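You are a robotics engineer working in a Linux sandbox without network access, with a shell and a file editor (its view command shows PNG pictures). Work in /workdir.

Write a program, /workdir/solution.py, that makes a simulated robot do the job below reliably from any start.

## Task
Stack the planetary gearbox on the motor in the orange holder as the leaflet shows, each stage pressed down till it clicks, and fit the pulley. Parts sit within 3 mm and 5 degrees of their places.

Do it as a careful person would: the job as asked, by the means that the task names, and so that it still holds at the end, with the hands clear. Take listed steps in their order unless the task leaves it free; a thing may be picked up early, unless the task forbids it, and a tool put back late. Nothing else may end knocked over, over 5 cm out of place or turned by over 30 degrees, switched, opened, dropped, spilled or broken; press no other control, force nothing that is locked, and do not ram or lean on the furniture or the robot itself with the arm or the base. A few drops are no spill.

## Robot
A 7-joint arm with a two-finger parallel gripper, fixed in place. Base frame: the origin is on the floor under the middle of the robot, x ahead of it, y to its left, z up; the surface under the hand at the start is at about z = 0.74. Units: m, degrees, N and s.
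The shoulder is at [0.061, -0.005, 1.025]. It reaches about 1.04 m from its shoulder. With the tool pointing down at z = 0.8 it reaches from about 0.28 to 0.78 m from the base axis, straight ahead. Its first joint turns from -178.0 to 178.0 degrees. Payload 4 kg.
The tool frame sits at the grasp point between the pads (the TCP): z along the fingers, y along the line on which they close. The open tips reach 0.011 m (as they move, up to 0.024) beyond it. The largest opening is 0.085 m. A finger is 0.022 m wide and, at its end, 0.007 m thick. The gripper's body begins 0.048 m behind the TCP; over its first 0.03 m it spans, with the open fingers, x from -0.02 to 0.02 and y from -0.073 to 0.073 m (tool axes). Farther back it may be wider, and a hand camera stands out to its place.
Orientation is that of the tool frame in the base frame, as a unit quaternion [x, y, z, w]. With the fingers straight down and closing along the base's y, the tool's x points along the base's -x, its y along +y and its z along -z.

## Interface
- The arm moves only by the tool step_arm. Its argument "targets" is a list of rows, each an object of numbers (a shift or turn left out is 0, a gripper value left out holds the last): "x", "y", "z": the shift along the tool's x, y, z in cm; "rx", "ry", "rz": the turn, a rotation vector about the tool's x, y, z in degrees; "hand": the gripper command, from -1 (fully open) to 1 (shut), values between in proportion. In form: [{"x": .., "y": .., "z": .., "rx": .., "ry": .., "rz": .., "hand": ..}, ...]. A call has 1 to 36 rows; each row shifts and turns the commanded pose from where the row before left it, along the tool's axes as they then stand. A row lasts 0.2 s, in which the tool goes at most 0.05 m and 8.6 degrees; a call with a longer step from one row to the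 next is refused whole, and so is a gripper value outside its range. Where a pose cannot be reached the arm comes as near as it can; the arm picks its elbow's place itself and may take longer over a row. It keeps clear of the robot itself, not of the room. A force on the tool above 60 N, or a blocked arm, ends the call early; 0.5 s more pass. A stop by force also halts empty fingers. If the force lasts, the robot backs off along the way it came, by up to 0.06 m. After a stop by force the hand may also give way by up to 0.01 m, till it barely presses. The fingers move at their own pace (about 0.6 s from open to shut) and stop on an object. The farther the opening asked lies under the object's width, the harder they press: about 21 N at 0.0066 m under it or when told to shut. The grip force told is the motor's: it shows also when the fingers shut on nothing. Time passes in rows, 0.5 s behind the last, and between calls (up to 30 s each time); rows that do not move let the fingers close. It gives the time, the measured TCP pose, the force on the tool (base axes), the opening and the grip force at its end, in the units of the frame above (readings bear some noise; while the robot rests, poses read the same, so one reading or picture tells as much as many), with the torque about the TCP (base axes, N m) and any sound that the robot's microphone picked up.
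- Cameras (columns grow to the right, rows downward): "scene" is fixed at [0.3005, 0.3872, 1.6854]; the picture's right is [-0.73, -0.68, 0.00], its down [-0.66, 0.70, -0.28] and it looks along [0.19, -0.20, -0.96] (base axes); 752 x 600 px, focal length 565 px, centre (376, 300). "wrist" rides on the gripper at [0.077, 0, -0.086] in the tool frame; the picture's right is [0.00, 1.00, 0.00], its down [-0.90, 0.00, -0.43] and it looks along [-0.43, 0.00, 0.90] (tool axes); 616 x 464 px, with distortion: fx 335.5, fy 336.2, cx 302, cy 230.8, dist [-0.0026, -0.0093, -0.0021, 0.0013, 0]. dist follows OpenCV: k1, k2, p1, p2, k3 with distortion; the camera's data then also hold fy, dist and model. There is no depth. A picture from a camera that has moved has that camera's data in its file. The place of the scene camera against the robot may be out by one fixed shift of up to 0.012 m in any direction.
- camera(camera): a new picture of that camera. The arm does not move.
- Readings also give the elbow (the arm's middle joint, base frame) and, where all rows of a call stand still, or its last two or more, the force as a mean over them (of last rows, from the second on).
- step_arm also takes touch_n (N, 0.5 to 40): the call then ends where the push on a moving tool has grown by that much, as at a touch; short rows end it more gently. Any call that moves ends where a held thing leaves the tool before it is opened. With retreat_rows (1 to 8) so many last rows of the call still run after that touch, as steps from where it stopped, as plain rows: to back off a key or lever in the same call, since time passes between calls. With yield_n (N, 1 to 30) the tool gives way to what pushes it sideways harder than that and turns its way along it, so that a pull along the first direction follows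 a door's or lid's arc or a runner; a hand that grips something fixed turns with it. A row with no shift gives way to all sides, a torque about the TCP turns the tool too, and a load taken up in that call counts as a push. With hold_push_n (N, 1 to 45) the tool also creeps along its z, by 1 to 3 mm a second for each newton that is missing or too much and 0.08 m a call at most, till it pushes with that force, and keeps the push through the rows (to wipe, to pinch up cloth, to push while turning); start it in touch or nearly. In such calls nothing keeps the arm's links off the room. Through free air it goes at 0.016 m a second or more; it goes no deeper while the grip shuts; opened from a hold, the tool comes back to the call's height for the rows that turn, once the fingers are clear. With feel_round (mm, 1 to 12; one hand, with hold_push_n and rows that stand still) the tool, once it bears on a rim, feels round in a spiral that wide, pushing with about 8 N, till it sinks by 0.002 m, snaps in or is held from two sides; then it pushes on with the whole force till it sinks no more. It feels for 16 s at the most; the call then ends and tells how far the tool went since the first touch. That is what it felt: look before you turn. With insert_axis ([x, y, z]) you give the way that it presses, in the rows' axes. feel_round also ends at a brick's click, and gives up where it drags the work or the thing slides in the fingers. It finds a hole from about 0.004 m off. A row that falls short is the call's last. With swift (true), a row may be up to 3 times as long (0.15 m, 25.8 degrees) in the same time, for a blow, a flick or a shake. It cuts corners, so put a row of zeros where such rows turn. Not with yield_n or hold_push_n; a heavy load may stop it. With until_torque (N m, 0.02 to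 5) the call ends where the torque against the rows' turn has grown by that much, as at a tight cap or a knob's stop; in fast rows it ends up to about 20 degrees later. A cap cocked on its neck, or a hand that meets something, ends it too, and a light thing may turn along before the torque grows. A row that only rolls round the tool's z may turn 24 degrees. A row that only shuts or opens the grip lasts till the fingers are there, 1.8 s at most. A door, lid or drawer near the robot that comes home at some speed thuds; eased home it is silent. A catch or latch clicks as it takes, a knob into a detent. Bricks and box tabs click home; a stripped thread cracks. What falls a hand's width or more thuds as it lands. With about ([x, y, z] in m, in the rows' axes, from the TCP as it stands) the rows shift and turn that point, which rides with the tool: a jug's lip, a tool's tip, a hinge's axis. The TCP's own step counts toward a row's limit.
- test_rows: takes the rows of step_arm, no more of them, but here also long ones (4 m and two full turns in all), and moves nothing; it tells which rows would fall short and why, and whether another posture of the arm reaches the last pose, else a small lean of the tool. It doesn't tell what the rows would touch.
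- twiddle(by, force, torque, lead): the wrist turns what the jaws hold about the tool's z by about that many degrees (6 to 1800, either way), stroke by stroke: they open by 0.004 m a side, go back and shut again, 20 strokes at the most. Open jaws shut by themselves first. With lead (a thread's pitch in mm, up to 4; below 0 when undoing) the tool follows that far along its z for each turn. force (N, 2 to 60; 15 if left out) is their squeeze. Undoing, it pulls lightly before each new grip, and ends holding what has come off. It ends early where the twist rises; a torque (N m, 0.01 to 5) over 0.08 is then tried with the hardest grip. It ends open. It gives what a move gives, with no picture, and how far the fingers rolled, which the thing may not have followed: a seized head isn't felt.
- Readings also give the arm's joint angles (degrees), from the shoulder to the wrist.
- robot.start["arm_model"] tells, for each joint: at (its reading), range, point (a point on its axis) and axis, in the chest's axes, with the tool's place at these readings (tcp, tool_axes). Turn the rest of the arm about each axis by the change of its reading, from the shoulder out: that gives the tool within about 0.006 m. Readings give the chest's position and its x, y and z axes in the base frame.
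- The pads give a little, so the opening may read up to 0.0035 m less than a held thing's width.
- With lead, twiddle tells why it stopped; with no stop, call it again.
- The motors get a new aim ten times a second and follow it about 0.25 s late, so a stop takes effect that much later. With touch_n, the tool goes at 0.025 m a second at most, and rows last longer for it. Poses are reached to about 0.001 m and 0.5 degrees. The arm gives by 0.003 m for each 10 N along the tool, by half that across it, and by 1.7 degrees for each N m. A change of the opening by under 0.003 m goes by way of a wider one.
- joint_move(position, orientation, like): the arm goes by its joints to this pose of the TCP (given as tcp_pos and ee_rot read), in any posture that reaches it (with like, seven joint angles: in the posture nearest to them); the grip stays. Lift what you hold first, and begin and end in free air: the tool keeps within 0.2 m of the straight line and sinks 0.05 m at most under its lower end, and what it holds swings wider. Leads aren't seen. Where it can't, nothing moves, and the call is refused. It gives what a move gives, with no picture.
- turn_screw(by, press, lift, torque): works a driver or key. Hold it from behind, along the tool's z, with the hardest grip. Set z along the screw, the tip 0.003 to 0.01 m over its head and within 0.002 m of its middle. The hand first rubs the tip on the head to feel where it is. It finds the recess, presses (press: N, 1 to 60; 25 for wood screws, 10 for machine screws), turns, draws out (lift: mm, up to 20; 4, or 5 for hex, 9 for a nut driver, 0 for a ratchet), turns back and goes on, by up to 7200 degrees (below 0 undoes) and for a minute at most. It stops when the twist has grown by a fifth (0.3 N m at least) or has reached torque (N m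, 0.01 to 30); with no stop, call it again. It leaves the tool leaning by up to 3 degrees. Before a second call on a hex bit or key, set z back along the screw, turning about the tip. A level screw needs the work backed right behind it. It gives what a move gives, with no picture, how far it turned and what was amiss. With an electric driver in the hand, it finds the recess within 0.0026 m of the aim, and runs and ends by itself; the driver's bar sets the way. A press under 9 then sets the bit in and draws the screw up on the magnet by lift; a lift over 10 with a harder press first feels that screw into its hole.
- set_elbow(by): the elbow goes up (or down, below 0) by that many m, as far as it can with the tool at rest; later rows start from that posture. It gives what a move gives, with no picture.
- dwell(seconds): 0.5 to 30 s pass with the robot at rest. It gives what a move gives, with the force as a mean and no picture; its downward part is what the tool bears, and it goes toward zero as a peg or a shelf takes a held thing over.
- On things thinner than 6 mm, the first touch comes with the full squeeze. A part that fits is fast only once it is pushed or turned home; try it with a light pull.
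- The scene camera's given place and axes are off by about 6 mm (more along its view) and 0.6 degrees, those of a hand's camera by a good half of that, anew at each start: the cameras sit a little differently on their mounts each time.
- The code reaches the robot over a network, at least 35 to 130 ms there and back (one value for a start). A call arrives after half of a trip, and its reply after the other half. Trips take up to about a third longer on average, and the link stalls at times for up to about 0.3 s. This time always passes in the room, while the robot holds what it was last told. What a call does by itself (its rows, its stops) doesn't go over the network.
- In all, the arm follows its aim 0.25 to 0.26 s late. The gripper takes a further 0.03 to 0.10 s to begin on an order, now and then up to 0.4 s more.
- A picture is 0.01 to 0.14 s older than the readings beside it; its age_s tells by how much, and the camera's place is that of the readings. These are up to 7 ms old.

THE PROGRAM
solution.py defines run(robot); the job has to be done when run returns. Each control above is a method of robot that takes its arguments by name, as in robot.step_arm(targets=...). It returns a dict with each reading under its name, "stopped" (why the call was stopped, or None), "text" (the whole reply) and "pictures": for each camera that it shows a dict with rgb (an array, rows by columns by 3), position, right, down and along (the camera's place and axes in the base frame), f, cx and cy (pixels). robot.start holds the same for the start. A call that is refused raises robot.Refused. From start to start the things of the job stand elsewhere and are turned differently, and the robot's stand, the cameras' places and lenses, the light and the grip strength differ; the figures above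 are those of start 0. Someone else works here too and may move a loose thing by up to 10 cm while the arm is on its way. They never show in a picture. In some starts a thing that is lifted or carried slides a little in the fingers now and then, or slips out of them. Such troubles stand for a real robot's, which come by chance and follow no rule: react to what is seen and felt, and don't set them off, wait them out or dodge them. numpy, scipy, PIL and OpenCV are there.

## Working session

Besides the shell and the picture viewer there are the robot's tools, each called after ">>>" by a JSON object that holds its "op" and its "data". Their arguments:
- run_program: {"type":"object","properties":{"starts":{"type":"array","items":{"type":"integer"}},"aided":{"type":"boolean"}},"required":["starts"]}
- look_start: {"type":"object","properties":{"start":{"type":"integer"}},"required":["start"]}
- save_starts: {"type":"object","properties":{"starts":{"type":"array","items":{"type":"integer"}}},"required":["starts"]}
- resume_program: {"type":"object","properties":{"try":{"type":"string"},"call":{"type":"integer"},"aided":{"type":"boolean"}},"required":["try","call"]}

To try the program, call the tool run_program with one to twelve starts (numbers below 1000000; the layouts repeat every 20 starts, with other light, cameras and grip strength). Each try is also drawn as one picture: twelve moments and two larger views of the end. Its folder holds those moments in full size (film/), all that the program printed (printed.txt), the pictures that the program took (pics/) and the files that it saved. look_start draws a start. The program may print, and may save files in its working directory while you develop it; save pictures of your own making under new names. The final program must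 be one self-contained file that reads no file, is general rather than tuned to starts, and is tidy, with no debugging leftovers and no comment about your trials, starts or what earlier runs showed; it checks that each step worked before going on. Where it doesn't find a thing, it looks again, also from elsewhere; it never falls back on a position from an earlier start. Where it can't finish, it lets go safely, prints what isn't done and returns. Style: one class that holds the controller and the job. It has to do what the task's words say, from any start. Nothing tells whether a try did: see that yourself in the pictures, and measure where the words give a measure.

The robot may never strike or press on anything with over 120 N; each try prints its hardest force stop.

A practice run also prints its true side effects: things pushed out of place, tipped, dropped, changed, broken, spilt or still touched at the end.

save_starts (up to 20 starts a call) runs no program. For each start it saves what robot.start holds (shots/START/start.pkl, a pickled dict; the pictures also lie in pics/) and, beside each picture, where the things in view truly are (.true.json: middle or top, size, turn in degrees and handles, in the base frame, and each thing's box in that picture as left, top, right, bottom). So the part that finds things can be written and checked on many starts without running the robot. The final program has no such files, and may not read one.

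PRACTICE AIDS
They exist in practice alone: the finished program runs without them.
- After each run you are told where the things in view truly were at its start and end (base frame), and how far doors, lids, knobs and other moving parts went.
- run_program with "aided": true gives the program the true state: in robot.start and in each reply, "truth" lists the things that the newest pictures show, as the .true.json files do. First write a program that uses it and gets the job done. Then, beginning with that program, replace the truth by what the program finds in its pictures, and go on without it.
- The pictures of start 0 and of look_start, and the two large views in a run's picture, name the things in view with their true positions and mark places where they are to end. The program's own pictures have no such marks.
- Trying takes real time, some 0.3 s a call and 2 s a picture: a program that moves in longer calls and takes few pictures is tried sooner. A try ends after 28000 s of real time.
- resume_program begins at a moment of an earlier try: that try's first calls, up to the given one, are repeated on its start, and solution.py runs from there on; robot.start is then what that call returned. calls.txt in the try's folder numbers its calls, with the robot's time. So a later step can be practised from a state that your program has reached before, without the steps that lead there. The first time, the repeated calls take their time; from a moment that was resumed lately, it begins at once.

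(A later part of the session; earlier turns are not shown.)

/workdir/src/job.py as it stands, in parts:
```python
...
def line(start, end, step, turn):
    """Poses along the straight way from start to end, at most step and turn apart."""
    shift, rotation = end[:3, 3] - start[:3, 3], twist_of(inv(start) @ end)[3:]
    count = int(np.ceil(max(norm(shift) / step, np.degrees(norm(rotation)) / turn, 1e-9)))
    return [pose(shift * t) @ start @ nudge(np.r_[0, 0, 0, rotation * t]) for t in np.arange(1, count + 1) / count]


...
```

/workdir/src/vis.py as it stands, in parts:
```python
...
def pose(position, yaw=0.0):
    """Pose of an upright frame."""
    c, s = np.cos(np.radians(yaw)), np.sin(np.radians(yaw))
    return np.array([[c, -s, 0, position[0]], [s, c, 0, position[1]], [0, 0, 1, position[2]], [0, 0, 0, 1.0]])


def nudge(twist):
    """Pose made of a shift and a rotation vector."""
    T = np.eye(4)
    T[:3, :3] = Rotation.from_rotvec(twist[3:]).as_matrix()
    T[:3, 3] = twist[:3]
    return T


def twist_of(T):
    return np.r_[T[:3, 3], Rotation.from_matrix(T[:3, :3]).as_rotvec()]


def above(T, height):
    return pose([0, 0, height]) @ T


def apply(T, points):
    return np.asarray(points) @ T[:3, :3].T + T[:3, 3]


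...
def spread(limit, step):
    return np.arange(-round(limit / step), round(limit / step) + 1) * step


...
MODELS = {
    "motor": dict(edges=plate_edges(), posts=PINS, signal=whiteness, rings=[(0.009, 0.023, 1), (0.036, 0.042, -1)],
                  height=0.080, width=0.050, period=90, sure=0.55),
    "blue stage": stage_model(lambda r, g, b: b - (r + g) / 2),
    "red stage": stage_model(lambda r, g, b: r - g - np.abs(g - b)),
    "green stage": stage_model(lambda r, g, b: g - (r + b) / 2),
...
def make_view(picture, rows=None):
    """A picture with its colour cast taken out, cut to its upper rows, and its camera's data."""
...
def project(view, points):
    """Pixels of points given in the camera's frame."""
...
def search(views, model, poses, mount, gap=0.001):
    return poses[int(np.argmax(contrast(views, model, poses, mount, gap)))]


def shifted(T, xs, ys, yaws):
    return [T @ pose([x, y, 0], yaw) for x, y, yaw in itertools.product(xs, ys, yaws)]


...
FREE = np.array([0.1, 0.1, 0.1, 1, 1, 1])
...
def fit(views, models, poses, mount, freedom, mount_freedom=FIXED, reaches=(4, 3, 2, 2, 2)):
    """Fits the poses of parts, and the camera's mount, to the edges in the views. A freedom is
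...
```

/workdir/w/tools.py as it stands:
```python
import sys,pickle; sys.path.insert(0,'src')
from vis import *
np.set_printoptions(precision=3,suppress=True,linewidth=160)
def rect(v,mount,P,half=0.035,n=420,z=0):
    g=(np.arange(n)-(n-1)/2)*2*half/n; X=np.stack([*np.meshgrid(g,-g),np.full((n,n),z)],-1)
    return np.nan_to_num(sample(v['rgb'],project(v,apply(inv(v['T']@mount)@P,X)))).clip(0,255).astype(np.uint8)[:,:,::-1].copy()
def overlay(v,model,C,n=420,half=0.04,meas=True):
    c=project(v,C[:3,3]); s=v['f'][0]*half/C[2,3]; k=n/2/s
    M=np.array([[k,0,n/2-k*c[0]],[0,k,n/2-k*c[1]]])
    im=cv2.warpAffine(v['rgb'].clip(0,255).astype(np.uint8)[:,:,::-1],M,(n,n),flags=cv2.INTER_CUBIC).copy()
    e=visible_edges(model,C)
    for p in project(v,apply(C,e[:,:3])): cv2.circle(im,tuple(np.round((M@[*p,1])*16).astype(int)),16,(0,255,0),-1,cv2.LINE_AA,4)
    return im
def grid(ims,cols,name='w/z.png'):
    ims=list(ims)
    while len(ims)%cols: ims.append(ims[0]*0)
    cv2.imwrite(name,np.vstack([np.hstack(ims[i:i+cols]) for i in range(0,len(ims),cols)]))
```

>>> {"op": "run_program", "data": {"starts": [0,1,3,4,5,7,8,10,11,12,14,15], "aided": true}}

```text
start 0: the program ran to its end; ended at 228 s after 141 calls; force stops 0; side effects: none; picture: runs/017_start0/film.png
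truly, at the start (base frame, m): toothed pulley middle [0.502, 0.463, 0.749], turned -52.0 degrees; blue gear stage middle [0.518, 0.229, 0.753], turned -140.0 degrees; red gear stage middle [0.511, 0.054, 0.753], turned -124.0 degrees; output stage middle [0.592, -0.02, 0.764], turned -177.0 degrees
truly, at the end (base frame, m): toothed pulley middle [0.61, 0.26, 0.893], turned -90.0 degrees; blue gear stage middle [0.61, 0.26, 0.834], turned -90.0 degrees; red gear stage middle [0.61, 0.26, 0.854], turned -90.0 degrees; output stage middle [0.61, 0.26, 0.885], turned -90.0 degrees; arm motor middle [0.61, 0.26, 0.785], turned -90.0 degrees; planetary gearbox leaflet middle [0.791, 0.227, 0.873], turned -90.0 degrees; green gear stage middle [0.525, 0.385, 0.753], turned -98.0 degrees
misses 0 sounds ['snap', 'snap', 'snap']
The gearbox is stacked and the pulley is fitted.

start 1: the program ran to its end; ended at 227 s after 149 calls; force stops 0; side effects: none; picture: runs/017_start1/film.png
truly, at the start (base frame, m): toothed pulley middle [0.562, -0.127, 0.749], turned 158.0 degrees; blue gear stage middle [0.568, 0.013, 0.753], turned 24.0 degrees; red gear stage middle [0.281, -0.257, 0.753], turned -67.0 degrees; output stage middle [0.189, -0.371, 0.764], turned -122.0 degrees; arm motor middle [0.438, -0.212, 0.785], turned -135.0 degrees
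truly, at the end (base frame, m): toothed pulley middle [0.438, -0.212, 0.893], turned 105.0 degrees; blue gear stage middle [0.438, -0.212, 0.834], turned 45.0 degrees; red gear stage middle [0.438, -0.212, 0.854], turned 44.0 degrees; output stage middle [0.438, -0.212, 0.885], turned -136.0 degrees; arm motor middle [0.438, -0.212, 0.785], turned -135.0 degrees; planetary gearbox leaflet middle [0.562, -0.337, 0.873], turned -136.0 degrees; green gear stage middle [0.467, -0.064, 0.753], turned -143.0 degrees
misses 2 sounds ['snap', 'snap', 'snap']
The gearbox is stacked and the pulley is fitted.

start 3: the program ran to its end; ended at 394 s after 223 calls; force stops 0; side effects: none; picture: runs/017_start3/film.png
truly, at the start (base frame, m): toothed pulley middle [0.635, -0.188, 0.749], turned -158.0 degrees; blue gear stage middle [0.369, -0.271, 0.753], turned 62.0 degrees; red gear stage middle [0.411, -0.407, 0.753], turned 29.0 degrees; output stage middle [0.296, -0.42, 0.764], turned 59.0 degrees
truly, at the end (base frame, m): toothed pulley middle [0.474, -0.318, 0.893], turned 166.0 degrees; blue gear stage middle [0.474, -0.318, 0.834], turned 44.0 degrees; red gear stage middle [0.474, -0.318, 0.854], turned -136.0 degrees; output stage middle [0.474, -0.318, 0.885], turned -136.0 degrees
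misses 2 sounds ['snap', 'snap', 'snap']
Trouble with the output stage: stopped in row 7: the held thing left the tool; the commanded pose is now the measured one
Trouble with the pulley: the pulley is not on the stack
Trouble with the pulley: the pulley was not found
Trouble with the pulley: the pulley was not found
Trouble with the pulley: the pulley was not found
Trouble with the pulley: the pulley was not found
Not fitted: pulley

start 4: the program ran to its end; ended at 366 s after 220 calls; force stops 0; side effects: none; picture: runs/017_start4/film.png
truly, at the start (base frame, m): toothed pulley middle [0.351, -0.447, 0.749], turned 115.0 degrees; blue gear stage middle [0.425, -0.563, 0.753], turned 64.0 degrees; red gear stage middle [0.195, -0.498, 0.753], turned -14.0 degrees; output stage middle [0.058, -0.56, 0.764], turned -41.0 degrees
truly, at the end (base frame, m): toothed pulley middle [0.31, -0.561, 0.893], turned 120.0 degrees; blue gear stage middle [0.31, -0.561, 0.834], turned 0.0 degrees; red gear stage middle [0.31, -0.561, 0.854], turned 0.0 degrees; output stage middle [0.31, -0.561, 0.885], turned 0.0 degrees
misses 5 sounds ['snap', 'snap', 'snap']
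Trouble with the pulley: the pulley is not on the stack
Trouble with the pulley: the pulley was not found
Trouble with the pulley: the pulley was not found
Trouble with the pulley: the pulley was not found
Trouble with the pulley: the pulley was not found
Not fitted: pulley

start 5: the program ran to its end; ended at 301 s after 188 calls; force stops 0; side effects: none; picture: runs/017_start5/film.png
truly, at the start (base frame, m): toothed pulley middle [0.51, -0.151, 0.749], turned 80.0 degrees; blue gear stage middle [0.318, -0.362, 0.753], turned -19.0 degrees; red gear stage middle [0.173, -0.337, 0.753], turned 74.0 degrees; output stage middle [0.284, -0.273, 0.764], turned 88.0 degrees; green gear stage middle [0.431, -0.099, 0.753], turned -143.0 degrees; arm motor middle [0.403, -0.248, 0.785], turned -135.0 degrees
truly, at the end (base frame, m): toothed pulley middle [0.403, -0.248, 0.893], turned 44.0 degrees; blue gear stage middle [0.403, -0.248, 0.834], turned 44.0 degrees; red gear stage middle [0.403, -0.248, 0.854], turned -136.0 degrees; output stage middle [0.403, -0.248, 0.885], turned -136.0 degrees; arm motor middle [0.403, -0.248, 0.785], turned -136.0 degrees; planetary gearbox leaflet middle [0.522, -0.406, 0.873], turned -136.0 degrees; green gear stage middle [0.431, -0.099, 0.753], turned -143.0 degrees
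misses 1 sounds ['snap', 'snap', 'thud', 'snap']
Trouble with the red stage: stopped in row 7: the held thing left the tool; the commanded pose is now the measured one
Trouble with the output stage: stopped in row 9: the held thing left the tool; the commanded pose is now the measured one
The gearbox is stacked and the pulley is fitted.

start 7: the program ran to its end; ended at 310 s after 215 calls; force stops 0; side effects: none; picture: runs/017_start7/film.png
truly, at the start (base frame, m): toothed pulley middle [0.354, 0.4, 0.749], turned -164.0 degrees; blue gear stage middle [0.507, 0.419, 0.753], turned 140.0 degrees; red gear stage middle [0.578, 0.168, 0.753], turned -12.0 degrees; output stage middle [0.69, 0.213, 0.764], turned 179.0 degrees; arm motor middle [0.601, 0.332, 0.785], turned -45.0 degrees; green gear stage middle [0.453, 0.361, 0.753], turned -53.0 degrees
truly, at the end (base frame, m): toothed pulley middle [0.601, 0.332, 0.893], turned -165.0 degrees; blue gear stage middle [0.601, 0.332, 0.834], turned 135.0 degrees; red gear stage middle [0.601, 0.332, 0.854], turned -45.0 degrees; output stage middle [0.601, 0.332, 0.885], turned 135.0 degrees; arm motor middle [0.601, 0.332, 0.785], turned -45.0 degrees; planetary gearbox leaflet middle [0.681, 0.505, 0.873], turned -46.0 degrees; green gear stage middle [0.453, 0.361, 0.753], turned -53.0 degrees
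misses 7 sounds ['snap', 'snap', 'snap']
Trouble with the blue stage: stopped in row 7: the held thing left the tool; the commanded pose is now the measured one
Trouble with the output stage: stopped in row 7: the held thing left the tool; the commanded pose is now the measured one
The gearbox is stacked and the pulley is fitted.

start 8: the program ran to its end; ended at 265 s after 131 calls; force stops 0; side effects: none; picture: runs/017_start8/film.png
truly, at the start (base frame, m): toothed pulley middle [0.538, 0.212, 0.749], turned -166.0 degrees; blue gear stage middle [0.334, 0.428, 0.753], turned -117.0 degrees; red gear stage middle [0.579, 0.134, 0.753], turned 54.0 degrees; output stage middle [0.734, 0.167, 0.764], turned -119.0 degrees; green gear stage middle [0.382, 0.361, 0.753], turned -53.0 degrees; arm motor middle [0.53, 0.332, 0.785], turned -45.0 degrees; planetary gearbox leaflet middle [0.59, 0.491, 0.873], turned -46.0 degrees
truly, at the end (base frame, m): toothed pulley middle [0.538, 0.212, 0.749], turned -166.0 degrees; blue gear stage middle [0.53, 0.333, 0.834], turned -45.0 degrees; red gear stage middle [0.609, 0.051, 0.753], turned 22.0 degrees; output stage middle [0.734, 0.167, 0.764], turned -119.0 degrees
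truly, parts that move: cordless driver trigger slides from 0 (shut) to 7 (open) mm: -0 at the start, -0 to -0 on the way, -0 at the end
misses 1 sounds ['snap']
Trouble with the red stage: stopped in row 10: the held thing left the tool; the commanded pose is now the measured one
Trouble with the red stage: the red stage was not found
Trouble with the red stage: the red stage was not found
Trouble with the red stage: the red stage was not found
Trouble with the red stage: the red stage was not found
Not fitted: red stage, output stage, pulley

start 10: the program ran to its end; ended at 367 s after 254 calls; force stops 0; side effects: none; picture: runs/017_start10/film.png
truly, at the start (base frame, m): toothed pulley middle [0.488, -0.479, 0.749], turned -107.0 degrees; blue gear stage middle [0.17, -0.428, 0.753], turned -109.0 degrees; red gear stage middle [0.379, -0.508, 0.753], turned -97.0 degrees; output stage middle [0.008, -0.411, 0.764], turned 149.0 degrees; arm motor middle [0.26, -0.51, 0.785], turned -180.0 degrees; green gear stage middle [0.385, -0.425, 0.753], turned 172.0 degrees; planetary gearbox leaflet middle [0.286, -0.694, 0.873], turned -177.0 degrees
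truly, at the end (base frame, m): toothed pulley middle [0.26, -0.51, 0.893], turned -121.0 degrees; blue gear stage middle [0.26, -0.51, 0.834], turned -1.0 degrees; red gear stage middle [0.26, -0.51, 0.854], turned 179.0 degrees; output stage middle [0.26, -0.51, 0.885], turned 179.0 degrees; arm motor middle [0.26, -0.51, 0.785], turned 179.0 degrees; planetary gearbox leaflet middle [0.286, -0.694, 0.873], turned -177.0 degrees; green gear stage middle [0.385, -0.425, 0.753], turned 172.0 degrees
misses 9 sounds ['snap', 'snap', 'thud', 'snap']
Trouble with the blue stage: stopped in row 8: the held thing left the tool; the commanded pose is now the measured one
Trouble with the output stage: stopped in row 16: the held thing left the tool; the commanded pose is now the measured one
Trouble with the output stage: stopped in row 7: the held thing left the tool; the commanded pose is now the measured one
Trouble with the output stage: stopped in row 7: the held thing left the tool; the commanded pose is now the measured one
The gearbox is stacked and the pulley is fitted.

start 11: the program ran to its end; ended at 319 s after 171 calls; force stops 0; side effects: none; picture: runs/017_start11/film.png
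truly, at the start (base frame, m): toothed pulley middle [0.578, -0.057, 0.749], turned 176.0 degrees; blue gear stage middle [0.426, -0.19, 0.753], turned 6.0 degrees; red gear stage middle [0.398, -0.381, 0.753], turned -16.0 degrees; output stage middle [0.302, -0.476, 0.764], turned -12.0 degrees; green gear stage middle [0.537, -0.134, 0.753], turned -143.0 degrees
truly, at the end (base frame, m): toothed pulley middle [0.578, -0.057, 0.749], turned 176.0 degrees; blue gear stage middle [0.509, -0.283, 0.834], turned 45.0 degrees; red gear stage middle [0.509, -0.283, 0.854], turned 45.0 degrees; output stage middle [0.378, -0.247, 0.758], turned 25.0 degrees
misses 0 sounds ['snap', 'snap', 'thud', 'thud']
Trouble with the red stage: stopped in row 7: the held thing left the tool; the commanded pose is now the measured one
Trouble with the output stage: stopped in row 17: the held thing left the tool; the commanded pose is now the measured one
Trouble with the output stage: stopped in row 11: the held thing left the tool; the commanded pose is now the measured one
Trouble with the output stage: the output stage was not found
Trouble with the output stage: the output stage was not found
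Trouble with the output stage: the output stage was not found
Not fitted: output stage, pulley

start 12: the program ran to its end; ended at 241 s after 148 calls; force stops 0; side effects: none; picture: runs/017_start12/film.png
truly, at the start (base frame, m): toothed pulley middle [0.497, -0.171, 0.749], turned 127.0 degrees; blue gear stage middle [0.486, -0.041, 0.753], turned 107.0 degrees; red gear stage middle [0.335, -0.19, 0.753], turned 19.0 degrees; output stage middle [0.285, -0.346, 0.764], turned 124.0 degrees; arm motor middle [0.403, -0.248, 0.785], turned -135.0 degrees; planetary gearbox leaflet middle [0.47, -0.46, 0.873], turned -136.0 degrees; green gear stage middle [0.431, -0.099, 0.753], turned -143.0 degrees
truly, at the end (base frame, m): toothed pulley middle [0.404, -0.248, 0.893], turned 105.0 degrees; blue gear stage middle [0.403, -0.248, 0.834], turned 44.0 degrees; red gear stage middle [0.403, -0.248, 0.854], turned -136.0 degrees; output stage middle [0.403, -0.248, 0.885], turned -136.0 degrees; arm motor middle [0.403, -0.248, 0.785], turned -136.0 degrees; planetary gearbox leaflet middle [0.47, -0.46, 0.873], turned -136.0 degrees; green gear stage middle [0.431, -0.099, 0.753], turned -143.0 degrees
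misses 1 sounds ['snap', 'snap', 'snap']
The gearbox is stacked and the pulley is fitted.

start 14: the program ran to its end; ended at 238 s after 146 calls; force stops 0; side effects: none; picture: runs/017_start14/film.png
truly, at the start (base frame, m): toothed pulley middle [0.498, 0.297, 0.749], turned -52.0 degrees; blue gear stage middle [0.562, 0.517, 0.753], turned -119.0 degrees; red gear stage middle [0.523, 0.196, 0.753], turned 67.0 degrees; output stage middle [0.601, 0.042, 0.764], turned 78.0 degrees; arm motor middle [0.61, 0.26, 0.785], turned -90.0 degrees; green gear stage middle [0.525, 0.385, 0.753], turned -98.0 degrees
truly, at the end (base frame, m): toothed pulley middle [0.61, 0.26, 0.893], turned -149.0 degrees; blue gear stage middle [0.61, 0.26, 0.834], turned -90.0 degrees; red gear stage middle [0.61, 0.26, 0.854], turned -90.0 degrees; output stage middle [0.61, 0.26, 0.885], turned 90.0 degrees; arm motor middle [0.61, 0.26, 0.785], turned -90.0 degrees; planetary gearbox leaflet middle [0.8, 0.321, 0.873], turned -92.0 degrees; green gear stage middle [0.525, 0.385, 0.753], turned -98.0 degrees
misses 1 sounds ['snap', 'snap', 'snap']
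The gearbox is stacked and the pulley is fitted.

start 15: the program ran to its end; ended at 288 s after 184 calls; force stops 0; side effects: none; picture: runs/017_start15/film.png
truly, at the start (base frame, m): toothed pulley middle [0.55, -0.114, 0.749], turned -98.0 degrees; blue gear stage middle [0.419, -0.253, 0.753], turned -59.0 degrees; red gear stage middle [0.263, -0.376, 0.753], turned 153.0 degrees; output stage middle [0.364, -0.309, 0.764], turned -145.0 degrees; green gear stage middle [0.502, -0.17, 0.753], turned -143.0 degrees
truly, at the end (base frame, m): toothed pulley middle [0.474, -0.318, 0.893], turned -136.0 degrees; blue gear stage middle [0.474, -0.318, 0.834], turned 44.0 degrees; red gear stage middle [0.474, -0.318, 0.854], turned -136.0 degrees; output stage middle [0.474, -0.318, 0.885], turned -136.0 degrees; arm motor middle [0.474, -0.318, 0.785], turned -136.0 degrees; planetary gearbox leaflet middle [0.587, -0.411, 0.873], turned -134.0 degrees; green gear stage middle [0.502, -0.17, 0.753], turned -143.0 degrees
misses 5 sounds ['snap', 'snap', 'snap']
Trouble with the blue stage: stopped in row 7: the held thing left the tool; the commanded pose is now the measured one
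Trouble with the pulley: the pulley is not where it was
The gearbox is stacked and the pulley is fitted.
```

```bash
cd /workdir; for s in 3 4 8 11; do echo == $s; cut -c1-200 runs/017_start$s/trace.txt | tail -32; done
```

```text
== 3
 86 146.3   touch 8 True 11.8
 90 150.5  inspect [-0.34 -0.12  0.75  0.03  0.72 -0.31] ([0.474, -0.318, 0.854], -136.0, 0)
 90 150.5 pick output stage
100 166.7  picked roll 30 force 24 [-60.1, 40.6, 0.7, 98.0, -0.2, 41.2, 30.1]
Trouble with the output stage: stopped in row 7: the held thing left the tool; the commanded pose is now the measured one
101 169.1 RECOVER 0.0001 [ 304.1 -416.   919.6]
106 175.3 found output stage [ 278.35 -431.36  759.27] ([0.278, -0.431, 0.764], 99.0, 0)
106 175.3 pick output stage
116 190.8  picked roll -18 force 24 [-57.1, 40.9, 9.7, 97.7, -9.5, 42.3, -9.4]
118 196.6  grip [-0.86  0.77  9.01] moved [-0.97  1.2   4.4 ] [-0.05 -0.9  -0.28]
118 196.6  present roll 87 [ 0.2   0.31 -0.28]
123 203.6   IN   [ 0.43 -0.04  3.61 -0.   -0.02  0.01] F [ 0.69  0.71 -1.1 ]
127 207.3  inspect [-0.19  0.24  1.93 -0.09  1.   -0.29] ([0.474, -0.318, 0.886], -136.0, 0)
   [130 t=213.5] heard: snap
130 213.5   touch 8 True 12.9
134 217.6  inspect [-0.34  0.59  0.82 -0.12  1.02 -0.31] ([0.474, -0.318, 0.885], -136.0, 0)
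134 217.6 pick pulley
144 232.5  picked roll 25 force 24 [-22.7, 54.1, -9.2, 68.0, 8.5, 58.5, 19.6]
146 238.0  grip [-0.81  0.42  9.16] moved [-0.02  1.12  0.34] [-0.44 -0.73  0.21]
146 238.0  present roll 7 [-0.24 -0.05 -0.2 ]
154 250.4   touch 4 False -0.6
154 250.4   IN   [-0.09  0.22  4.39  0.22 -0.08 -0.06] F [ 0.25 -0.03  0.53]
Trouble with the pulley: the pulley is not on the stack
158 253.9 RECOVER 0.0588 [ 475.3 -318.6  940.4]
Trouble with the pulley: the pulley was not found
174 286.9 RECOVER 0.0588 [ 194.4 -303.8 1087.5]
Trouble with the pulley: the pulley was not found
190 321.9 RECOVER 0.0588 [ 193.7 -302.6 1089.1]
Trouble with the pulley: the pulley was not found
206 356.8 RECOVER 0.0588 [ 195.5 -302.3 1087.8]
Trouble with the pulley: the pulley was not found
Not fitted: pulley
== 4
 85 131.8  present roll -26 [-0.11 -0.5  -0.12]
 89 137.3   miss [ 0.08 -0.    5.65  0.14 -0.16  0.24] F [-0.21 -0.51  1.99]
 92 140.6   IN   [ 0.24  0.1   3.3   0.21 -0.02 -0.03] F [ 0.28 -1.17  0.72]
 96 143.9  inspect [-0.02  0.23  1.54 -0.5   0.01  0.35] ([0.31, -0.561, 0.855], 0.0, 0)
   [99 t=150.1] heard: snap
 99 150.1   touch 8 True 11.6
103 153.9  inspect [-0.04 -0.07  0.65 -0.49 -0.06  0.26] ([0.31, -0.561, 0.854], 0.0, 0)
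103 153.9 pick output stage
113 168.2  picked roll -41 force 33 [-77.3, 49.9, 24.2, 80.5, -23.0, 54.6, -24.1]
115 173.2  grip [ 0.68 -0.47  5.13] moved [ 0.43 -0.78  0.05] [ 0.23 -1.19  0.08]
115 173.2  present roll -27 [-0.03  0.03  0.23]
122 182.1   IN   [-0.03 -0.71  3.49  0.29 -0.31  0.19] F [ 0.31 -0.38 -1.28]
126 185.7  inspect [ 0.08  0.31  1.86  0.03 -0.07 -0.02] ([0.31, -0.561, 0.886], 0.0, 0)
   [129 t=191.7] heard: snap
129 191.7   touch 8 True 12.9
133 195.6  inspect [ 0.04 -0.12  0.45  0.05  0.08  0.01] ([0.31, -0.561, 0.885], 0.0, 0)
133 195.6 pick pulley
143 210.8  picked roll 7 force 34 [-52.7, 45.5, 7.5, 86.5, -7.1, 48.3, 12.4]
145 214.8  grip [-0.12  0.09  8.  ] moved [-0.14  0.6   0.6 ] [ 0.43 -0.46  0.14]
145 214.8  present roll 23 [ 0.09 -0.   -0.16]
151 224.1   touch 4 False 1.0
151 224.1   IN   [ 0.02 -0.43  6.02  0.08 -0.23  0.28] F [ 0.19  1.65 -0.96]
Trouble with the pulley: the pulley is not on the stack
155 227.3 RECOVER 0.0581 [ 311.  -560.8  941.3]
Trouble with the pulley: the pulley was not found
171 259.3 RECOVER 0.0581 [ -62.4 -336.8 1088.9]
Trouble with the pulley: the pulley was not found
187 294.3 RECOVER 0.0581 [ -64.8 -336.8 1089.4]
Trouble with the pulley: the pulley was not found
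203 328.9 RECOVER 0.0581 [ -65.2 -336.4 1088. ]
Trouble with the pulley: the pulley was not found
Not fitted: pulley
== 8
  7  15.6 survey [31.7, 39.2, -9.0, 42.4, 6.1, 98.8, 46.7] ['blue stage', 'red stage', 'output stage', 'pulley', 'green stage']
 21  42.0 calib [-4.05 -3.29  1.22 -1.42  3.41 -3.98] 0.73912 [531.25 331.92] 134.8 ([0.53, 0.332, 0.785], -45.0, 0)
 21  42.0 pick blue stage
 31  59.7  picked roll -84 force 38 [65.1, 43.3, 13.0, 92.8, -12.6, 45.2, -73.2]
 33  64.2  grip [-0.44  1.    4.29] moved [-0.75  1.35  0.54] [ 0.12 -0.86 -0.74]
 33  64.2  present roll 10 [ 0.15 -0.35  0.05]
 37  69.7   miss [ 0.48 -1.14  6.71 -0.19  0.24  0.1 ] F [-0.73 -0.72  4.17]
 41  74.1   IN   [0.11 0.39 2.5  0.37 0.05 0.18] F [-0.91  0.85 -1.46]
 45  77.3  inspect [ 0.15 -0.09  1.19  0.51 -0.1  -0.02] ([0.53, 0.333, 0.835], -45.0, 0)
   [48 t=83.5] heard: snap
 48  83.5   touch 8 True 12.0
 52  87.1  inspect [ 0.08  0.19 -0.16  0.62 -0.09 -0.05] ([0.53, 0.333, 0.834], -45.0, 0)
 52  87.1 pick red stage
 62 102.3  picked roll 39 force 38 [11.2, 46.3, -5.3, 85.5, 5.2, 48.5, 35.1]
Trouble with the red stage: stopped in row 10: the held thing left the tool; the commanded pose is now the measured one
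 63 105.1 RECOVER 0.0 [572.8 179.  899.5]
Trouble with the red stage: the red stage was not found
 82 146.1 RECOVER 0.0664 [ 476.3   33.9 1087.9]
Trouble with the red stage: the red stage was not found
 98 184.7 RECOVER 0.0664 [ 477.7   35.2 1087.5]
Trouble with the red stage: the red stage was not found
114 223.5 RECOVER 0.0664 [ 478.4   35.  1088.8]
Trouble with the red stage: the red stage was not found
Not fitted: red stage, output stage, pulley
== 11
 45  85.3   touch 8 True 11.6
 49  89.4  inspect [-0.08  0.21  0.6  -0.22 -0.7  -0.35] ([0.509, -0.283, 0.834], 45.0, 0)
 49  89.4 pick red stage
Trouble with the red stage: stopped in row 7: the held thing left the tool; the commanded pose is now the measured one
 60 106.6 RECOVER 0.0001 [ 399.6 -381.3  799.4]
 65 113.4 found red stage [ 399.72 -380.49  759.59] ([0.399, -0.381, 0.753], -16.0, 0)
 65 113.4 pick red stage
 75 130.0  picked roll 32 force 26 [-50.8, 43.5, -4.0, 91.5, 3.9, 45.1, 29.1]
 77 134.3  grip [-1.56  0.55  4.75] moved [-0.6   0.8  -0.12] [ 0.19 -0.19 -0.06]
 77 134.3  present roll 82 [-0.37  0.09 -0.34]
 81 139.8   IN   [-0.2   0.31  2.72 -0.32 -0.14  0.09] F [-0.79 -0.47 -1.17]
 85 143.3  inspect [-0.29  0.07  1.86  0.15  0.61  0.07] ([0.509, -0.283, 0.855], 45.0, 0)
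   [88 t=149.4] heard: snap
 88 149.4   touch 8 True 11.3
 92 153.5  inspect [-0.46 -0.02  0.71  0.17  0.62  0.06] ([0.509, -0.283, 0.854], 45.0, 0)
 92 153.5 pick output stage
102 171.3  picked roll -39 force 26 [-54.3, 46.2, 15.2, 86.6, -14.7, 49.5, -27.6]
   [103 t=175.8] heard: thud
Trouble with the output stage: stopped in row 17: the held thing left the tool; the commanded pose is now the measured one
103 175.8 RECOVER 0.0 [ 454.7 -295.3  919.2]
108 181.9 found output stage [ 397.3  -327.59  759.63] ([0.396, -0.328, 0.764], 9.0, 0)
108 181.9 pick output stage
118 197.3  picked roll -36 force 26 [-38.1, 39.7, 9.6, 100.5, -9.6, 40.9, -27.8]
   [119 t=200.2] heard: thud
Trouble with the output stage: stopped in row 11: the held thing left the tool; the commanded pose is now the measured one
119 200.2 RECOVER 0.0 [ 449.9 -276.2  919.9]
Trouble with the output stage: the output stage was not found
138 240.1 RECOVER 0.066 [ 175.2 -283.1 1089.8]
Trouble with the output stage: the output stage was not found
154 278.4 RECOVER 0.066 [ 175.2 -283.  1087.9]
Trouble with the output stage: the output stage was not found
Not fitted: output stage, pulley
```

View /workdir/runs/017_start8/film.png

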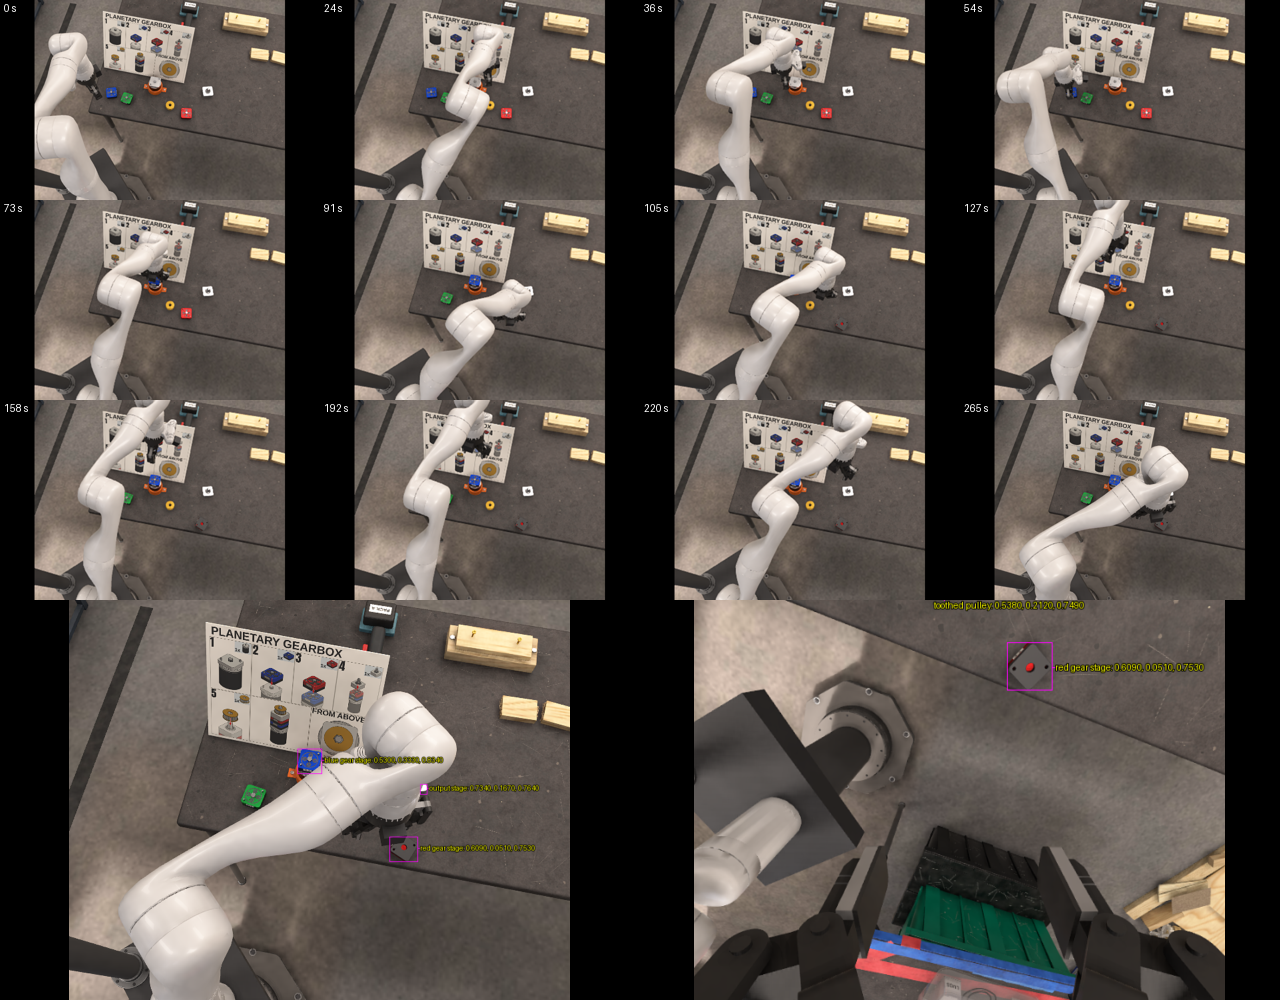

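View /workdir/runs/017_start11/film.png

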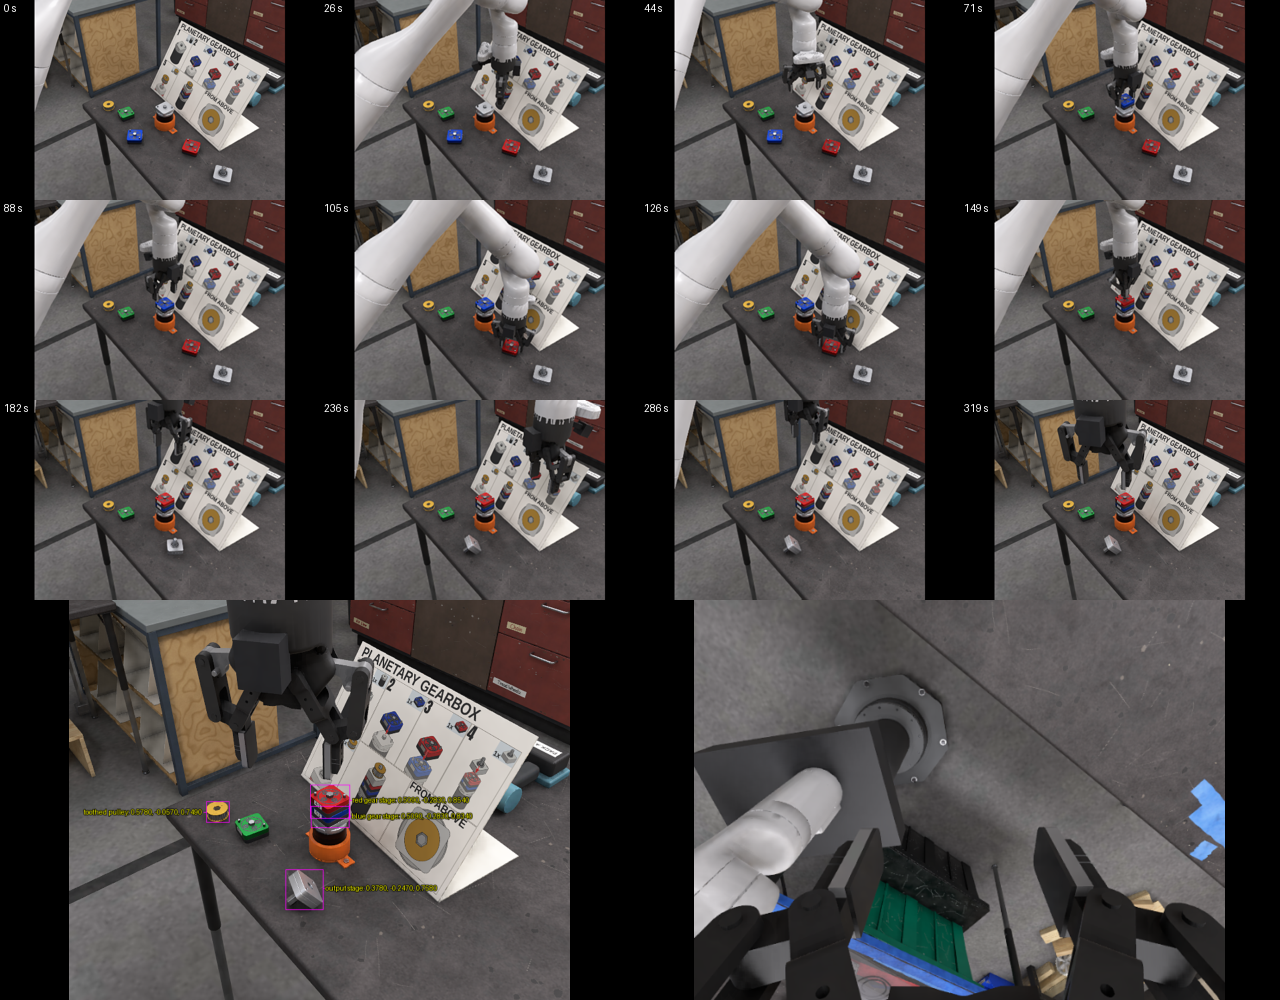

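```bash
cd /workdir && cat > w/a.py <<'E'
import sys; sys.path.insert(0,'w')
from tools import *
ims=[]
for s in (3,4,0,1):
    L=pickle.load(open(f'runs/017_start{s}/log.pkl','rb'))
    k=[i for i,(t,r) in enumerate(L) if t.startswith('inspect') and len(r['fitted'])==3][0]
    t,r=L[k]; v=make_view(r['pictures']['wrist']); m=r['mount']
    seat=above(r['motor'],0.02+0.0203*2+0.021)
    best=None
    for yaw in (0,):
        near=spread(0.002,0.001)
        T=search([v],MODELS['pulley'],[above(S,z) for S in shifted(seat,near,near,[0]) for z in np.arange(0,0.02,0.001)],m)
        (T2,),_,sh=fit([v],[MODELS['pulley']],[T],m,FREE)
        print(s,k,twist_of(inv(seat)@T)*1000,twist_of(inv(seat)@T2)*1000,sh)
    ims.append(overlay(v,MODELS['pulley'],inv(v['T']@m)@T2)); 
    ims.append(cv2.resize(r['pictures']['wrist']['rgb'][:,76:540,::-1],(420,420)))
grid(ims,4)
E
python3 w/a.py
```

```text
3 42 [ 0. -1.  1.  0.  0.  0.] [  0.379  -1.579   2.511 -13.775  25.941  38.646] [[0.592]]
4 41 [ 0. -1.  1.  0.  0. -0.] [ 0.42  -0.806  1.945 37.304 -2.832 -5.136] [[0.526]]
0 36 [ 1. -1.  1.  0.  0. -0.] [  0.468  -0.313   0.601  26.382  -4.969 -16.87 ] [[0.763]]
1 38 [ 0. -2.  3.  0.  0.  0.] [-0.375 -1.343  2.096  1.221 13.758 -2.643] [[0.688]]
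```

View /workdir/w/z.png

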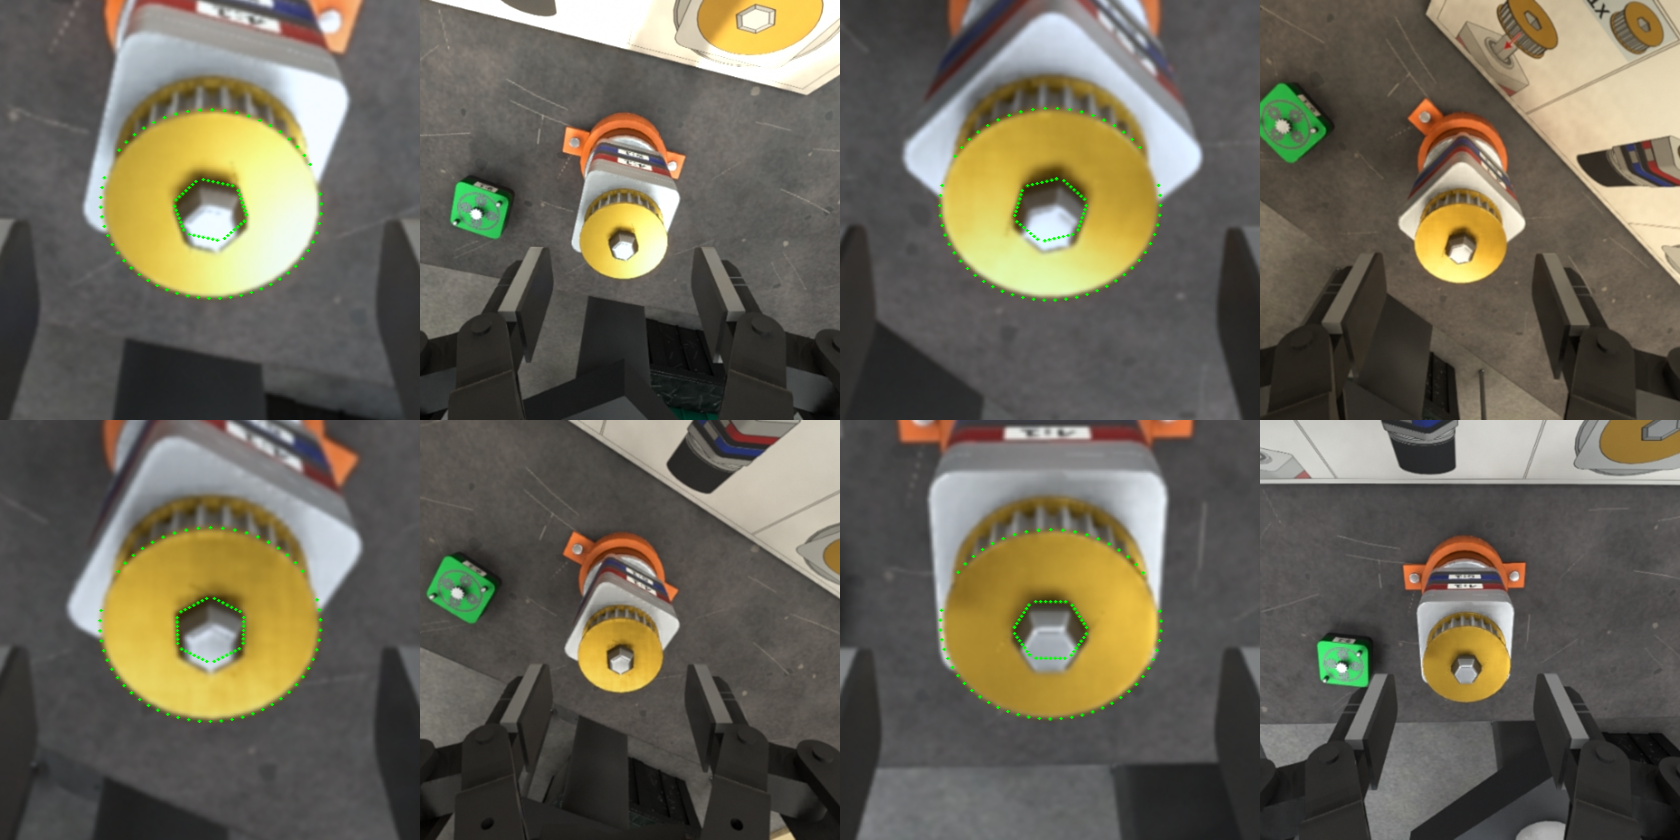

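```bash
cd /workdir && cat > w/a.py <<'E'
import sys; sys.path.insert(0,'w')
from tools import *
ims=[]
for s,nm in ((8,'red gear stage'),(11,'output stage')):
    L=pickle.load(open(f'runs/017_start{s}/log.pkl','rb'))
    ks=[i for i,(t,r) in enumerate(L) if t.startswith('table_view/find')]
    if s==11: ks=ks[1:]
    n=0
    for k in ks[:9]:
        t,r=L[k]; v=make_view(r['pictures']['wrist']); m=r['mount']
        x=[x for x in r['truth'] if x['name']==nm]
        if not x: continue
        x=x[0]
        if n==0: print(x)
        c=project(v,apply(inv(v['T']@m),np.array(x['centre'])))
        if not(40<c[0]<576 and 40<c[1]<330): continue
        c=c.astype(int); im=r['pictures']['wrist']['rgb'][c[1]-40:c[1]+40,c[0]-40:c[0]+40,::-1]
        ims.append(cv2.resize(im,(320,320),interpolation=cv2.INTER_CUBIC)); n+=1
grid(ims,5)
E
python3 w/a.py
```

```text
{'name': 'red gear stage', 'centre': [0.609, 0.051, 0.753], 'size': [0.05, 0.05, 0.027], 'yaw': 22.0, 'tilt': 168, 'foot_top_z': [0.733, 0.774]}
{'name': 'output stage', 'centre': [0.396, -0.328, 0.764], 'size': [0.05, 0.05, 0.048], 'yaw': 9.0, 'tilt': 0, 'foot_top_z': [0.74, 0.788]}
```

View /workdir/w/z.png

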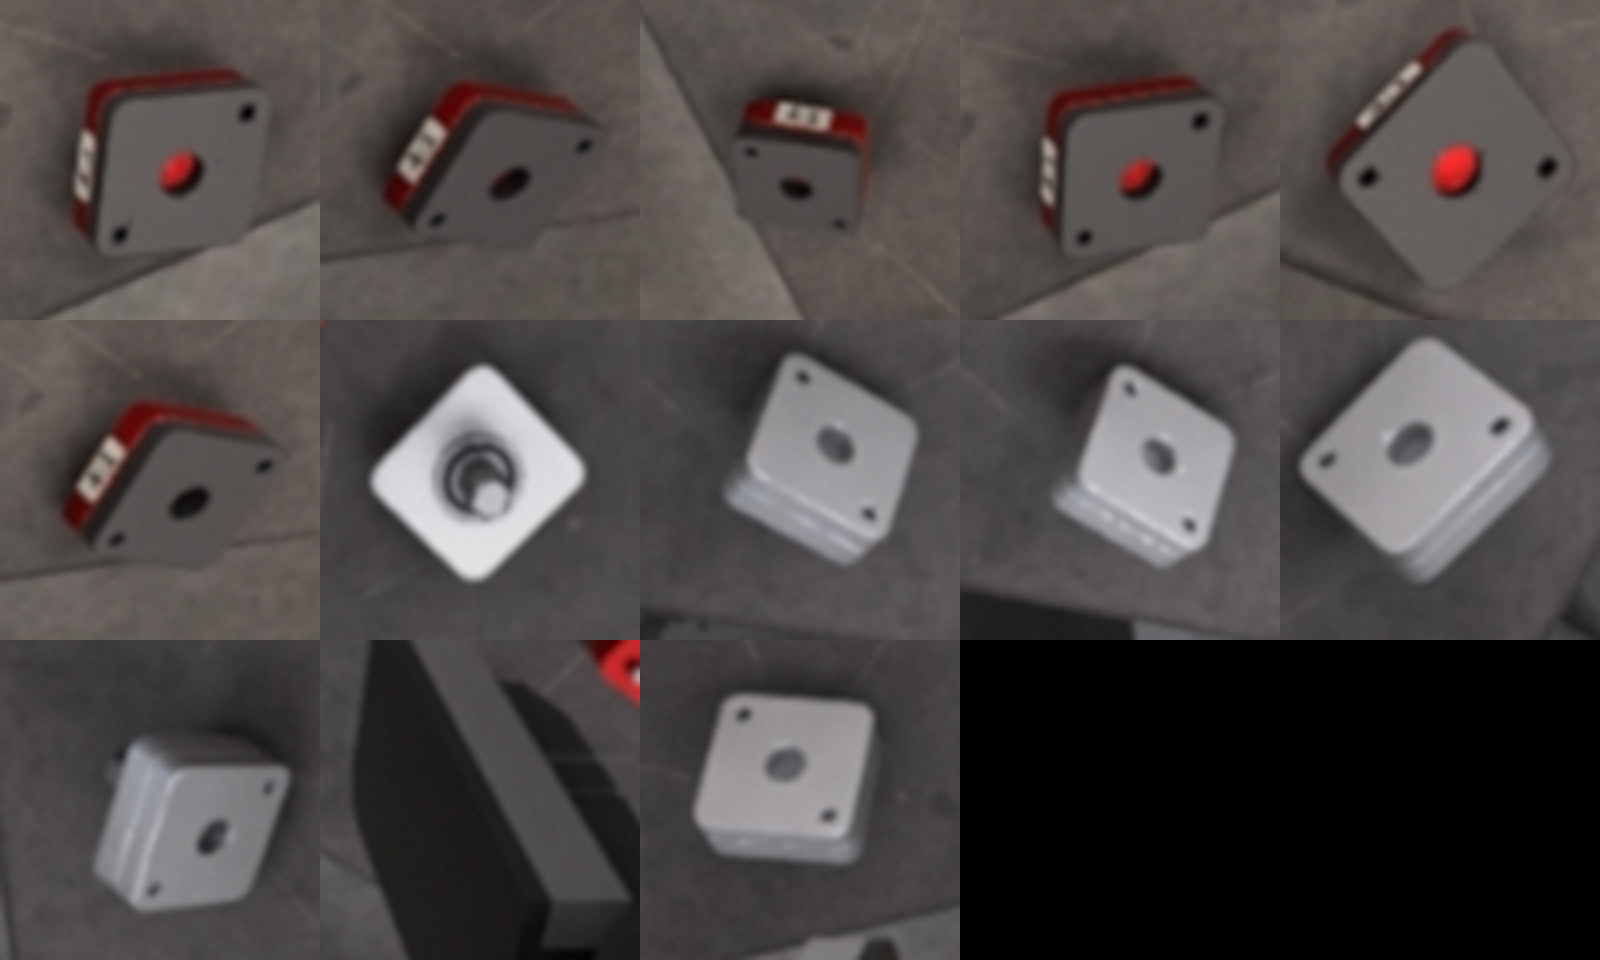

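```bash
cd /workdir && cat > w/a.py <<'E'
import sys; sys.path.insert(0,'w')
from tools import *
ims=[]
for s in (8,3):
  L=pickle.load(open(f'runs/017_start{s}/log.pkl','rb'))
  for name in ('blue stage','red stage','output stage','pulley'):
    best=None
    for k,(t,r) in enumerate(L[:12]):
        if name not in L[10][1]['parts']: continue
        P=L[10][1]['parts'][name]; m=L[10][1]['mount']; v=make_view(r['pictures']['wrist'])
        for turn in range(0,360,90):
            S=P@pose([0,0,0],turn)@nudge(np.r_[0,-0.025 if name!='pulley' else -0.021,-0.01,np.pi/2,0,0])
            C=inv(v['T']@m)@S; c=project(v,C[:3,3])
            f=-(C[:3,2]@C[:3,3])/norm(C[:3,3])**2
            if 30<c[0]<586 and 30<c[1]<250 and C[2,3]>0 and (best is None or f>best[0]): best=(f,v,m,S)
    im=rect(best[1],best[2],best[3],0.035,420)
    for z in (0.01,0,-0.01): cv2.line(im,(0,int(210-z*6000)),(25,int(210-z*6000)),(0,255,0),1)
    ims.append(im)
grid(ims,4)
L=pickle.load(open(f'runs/017_start11/log.pkl','rb'))
print([x for x in L[-3][1]['truth'] if 'output' in x['name']])
E
python3 w/a.py
```

```text
[{'name': 'output stage', 'centre': [0.378, -0.247, 0.758], 'size': [0.05, 0.05, 0.048], 'yaw': 25.0, 'tilt': 126, 'foot_top_z': [0.724, 0.792]}]
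```

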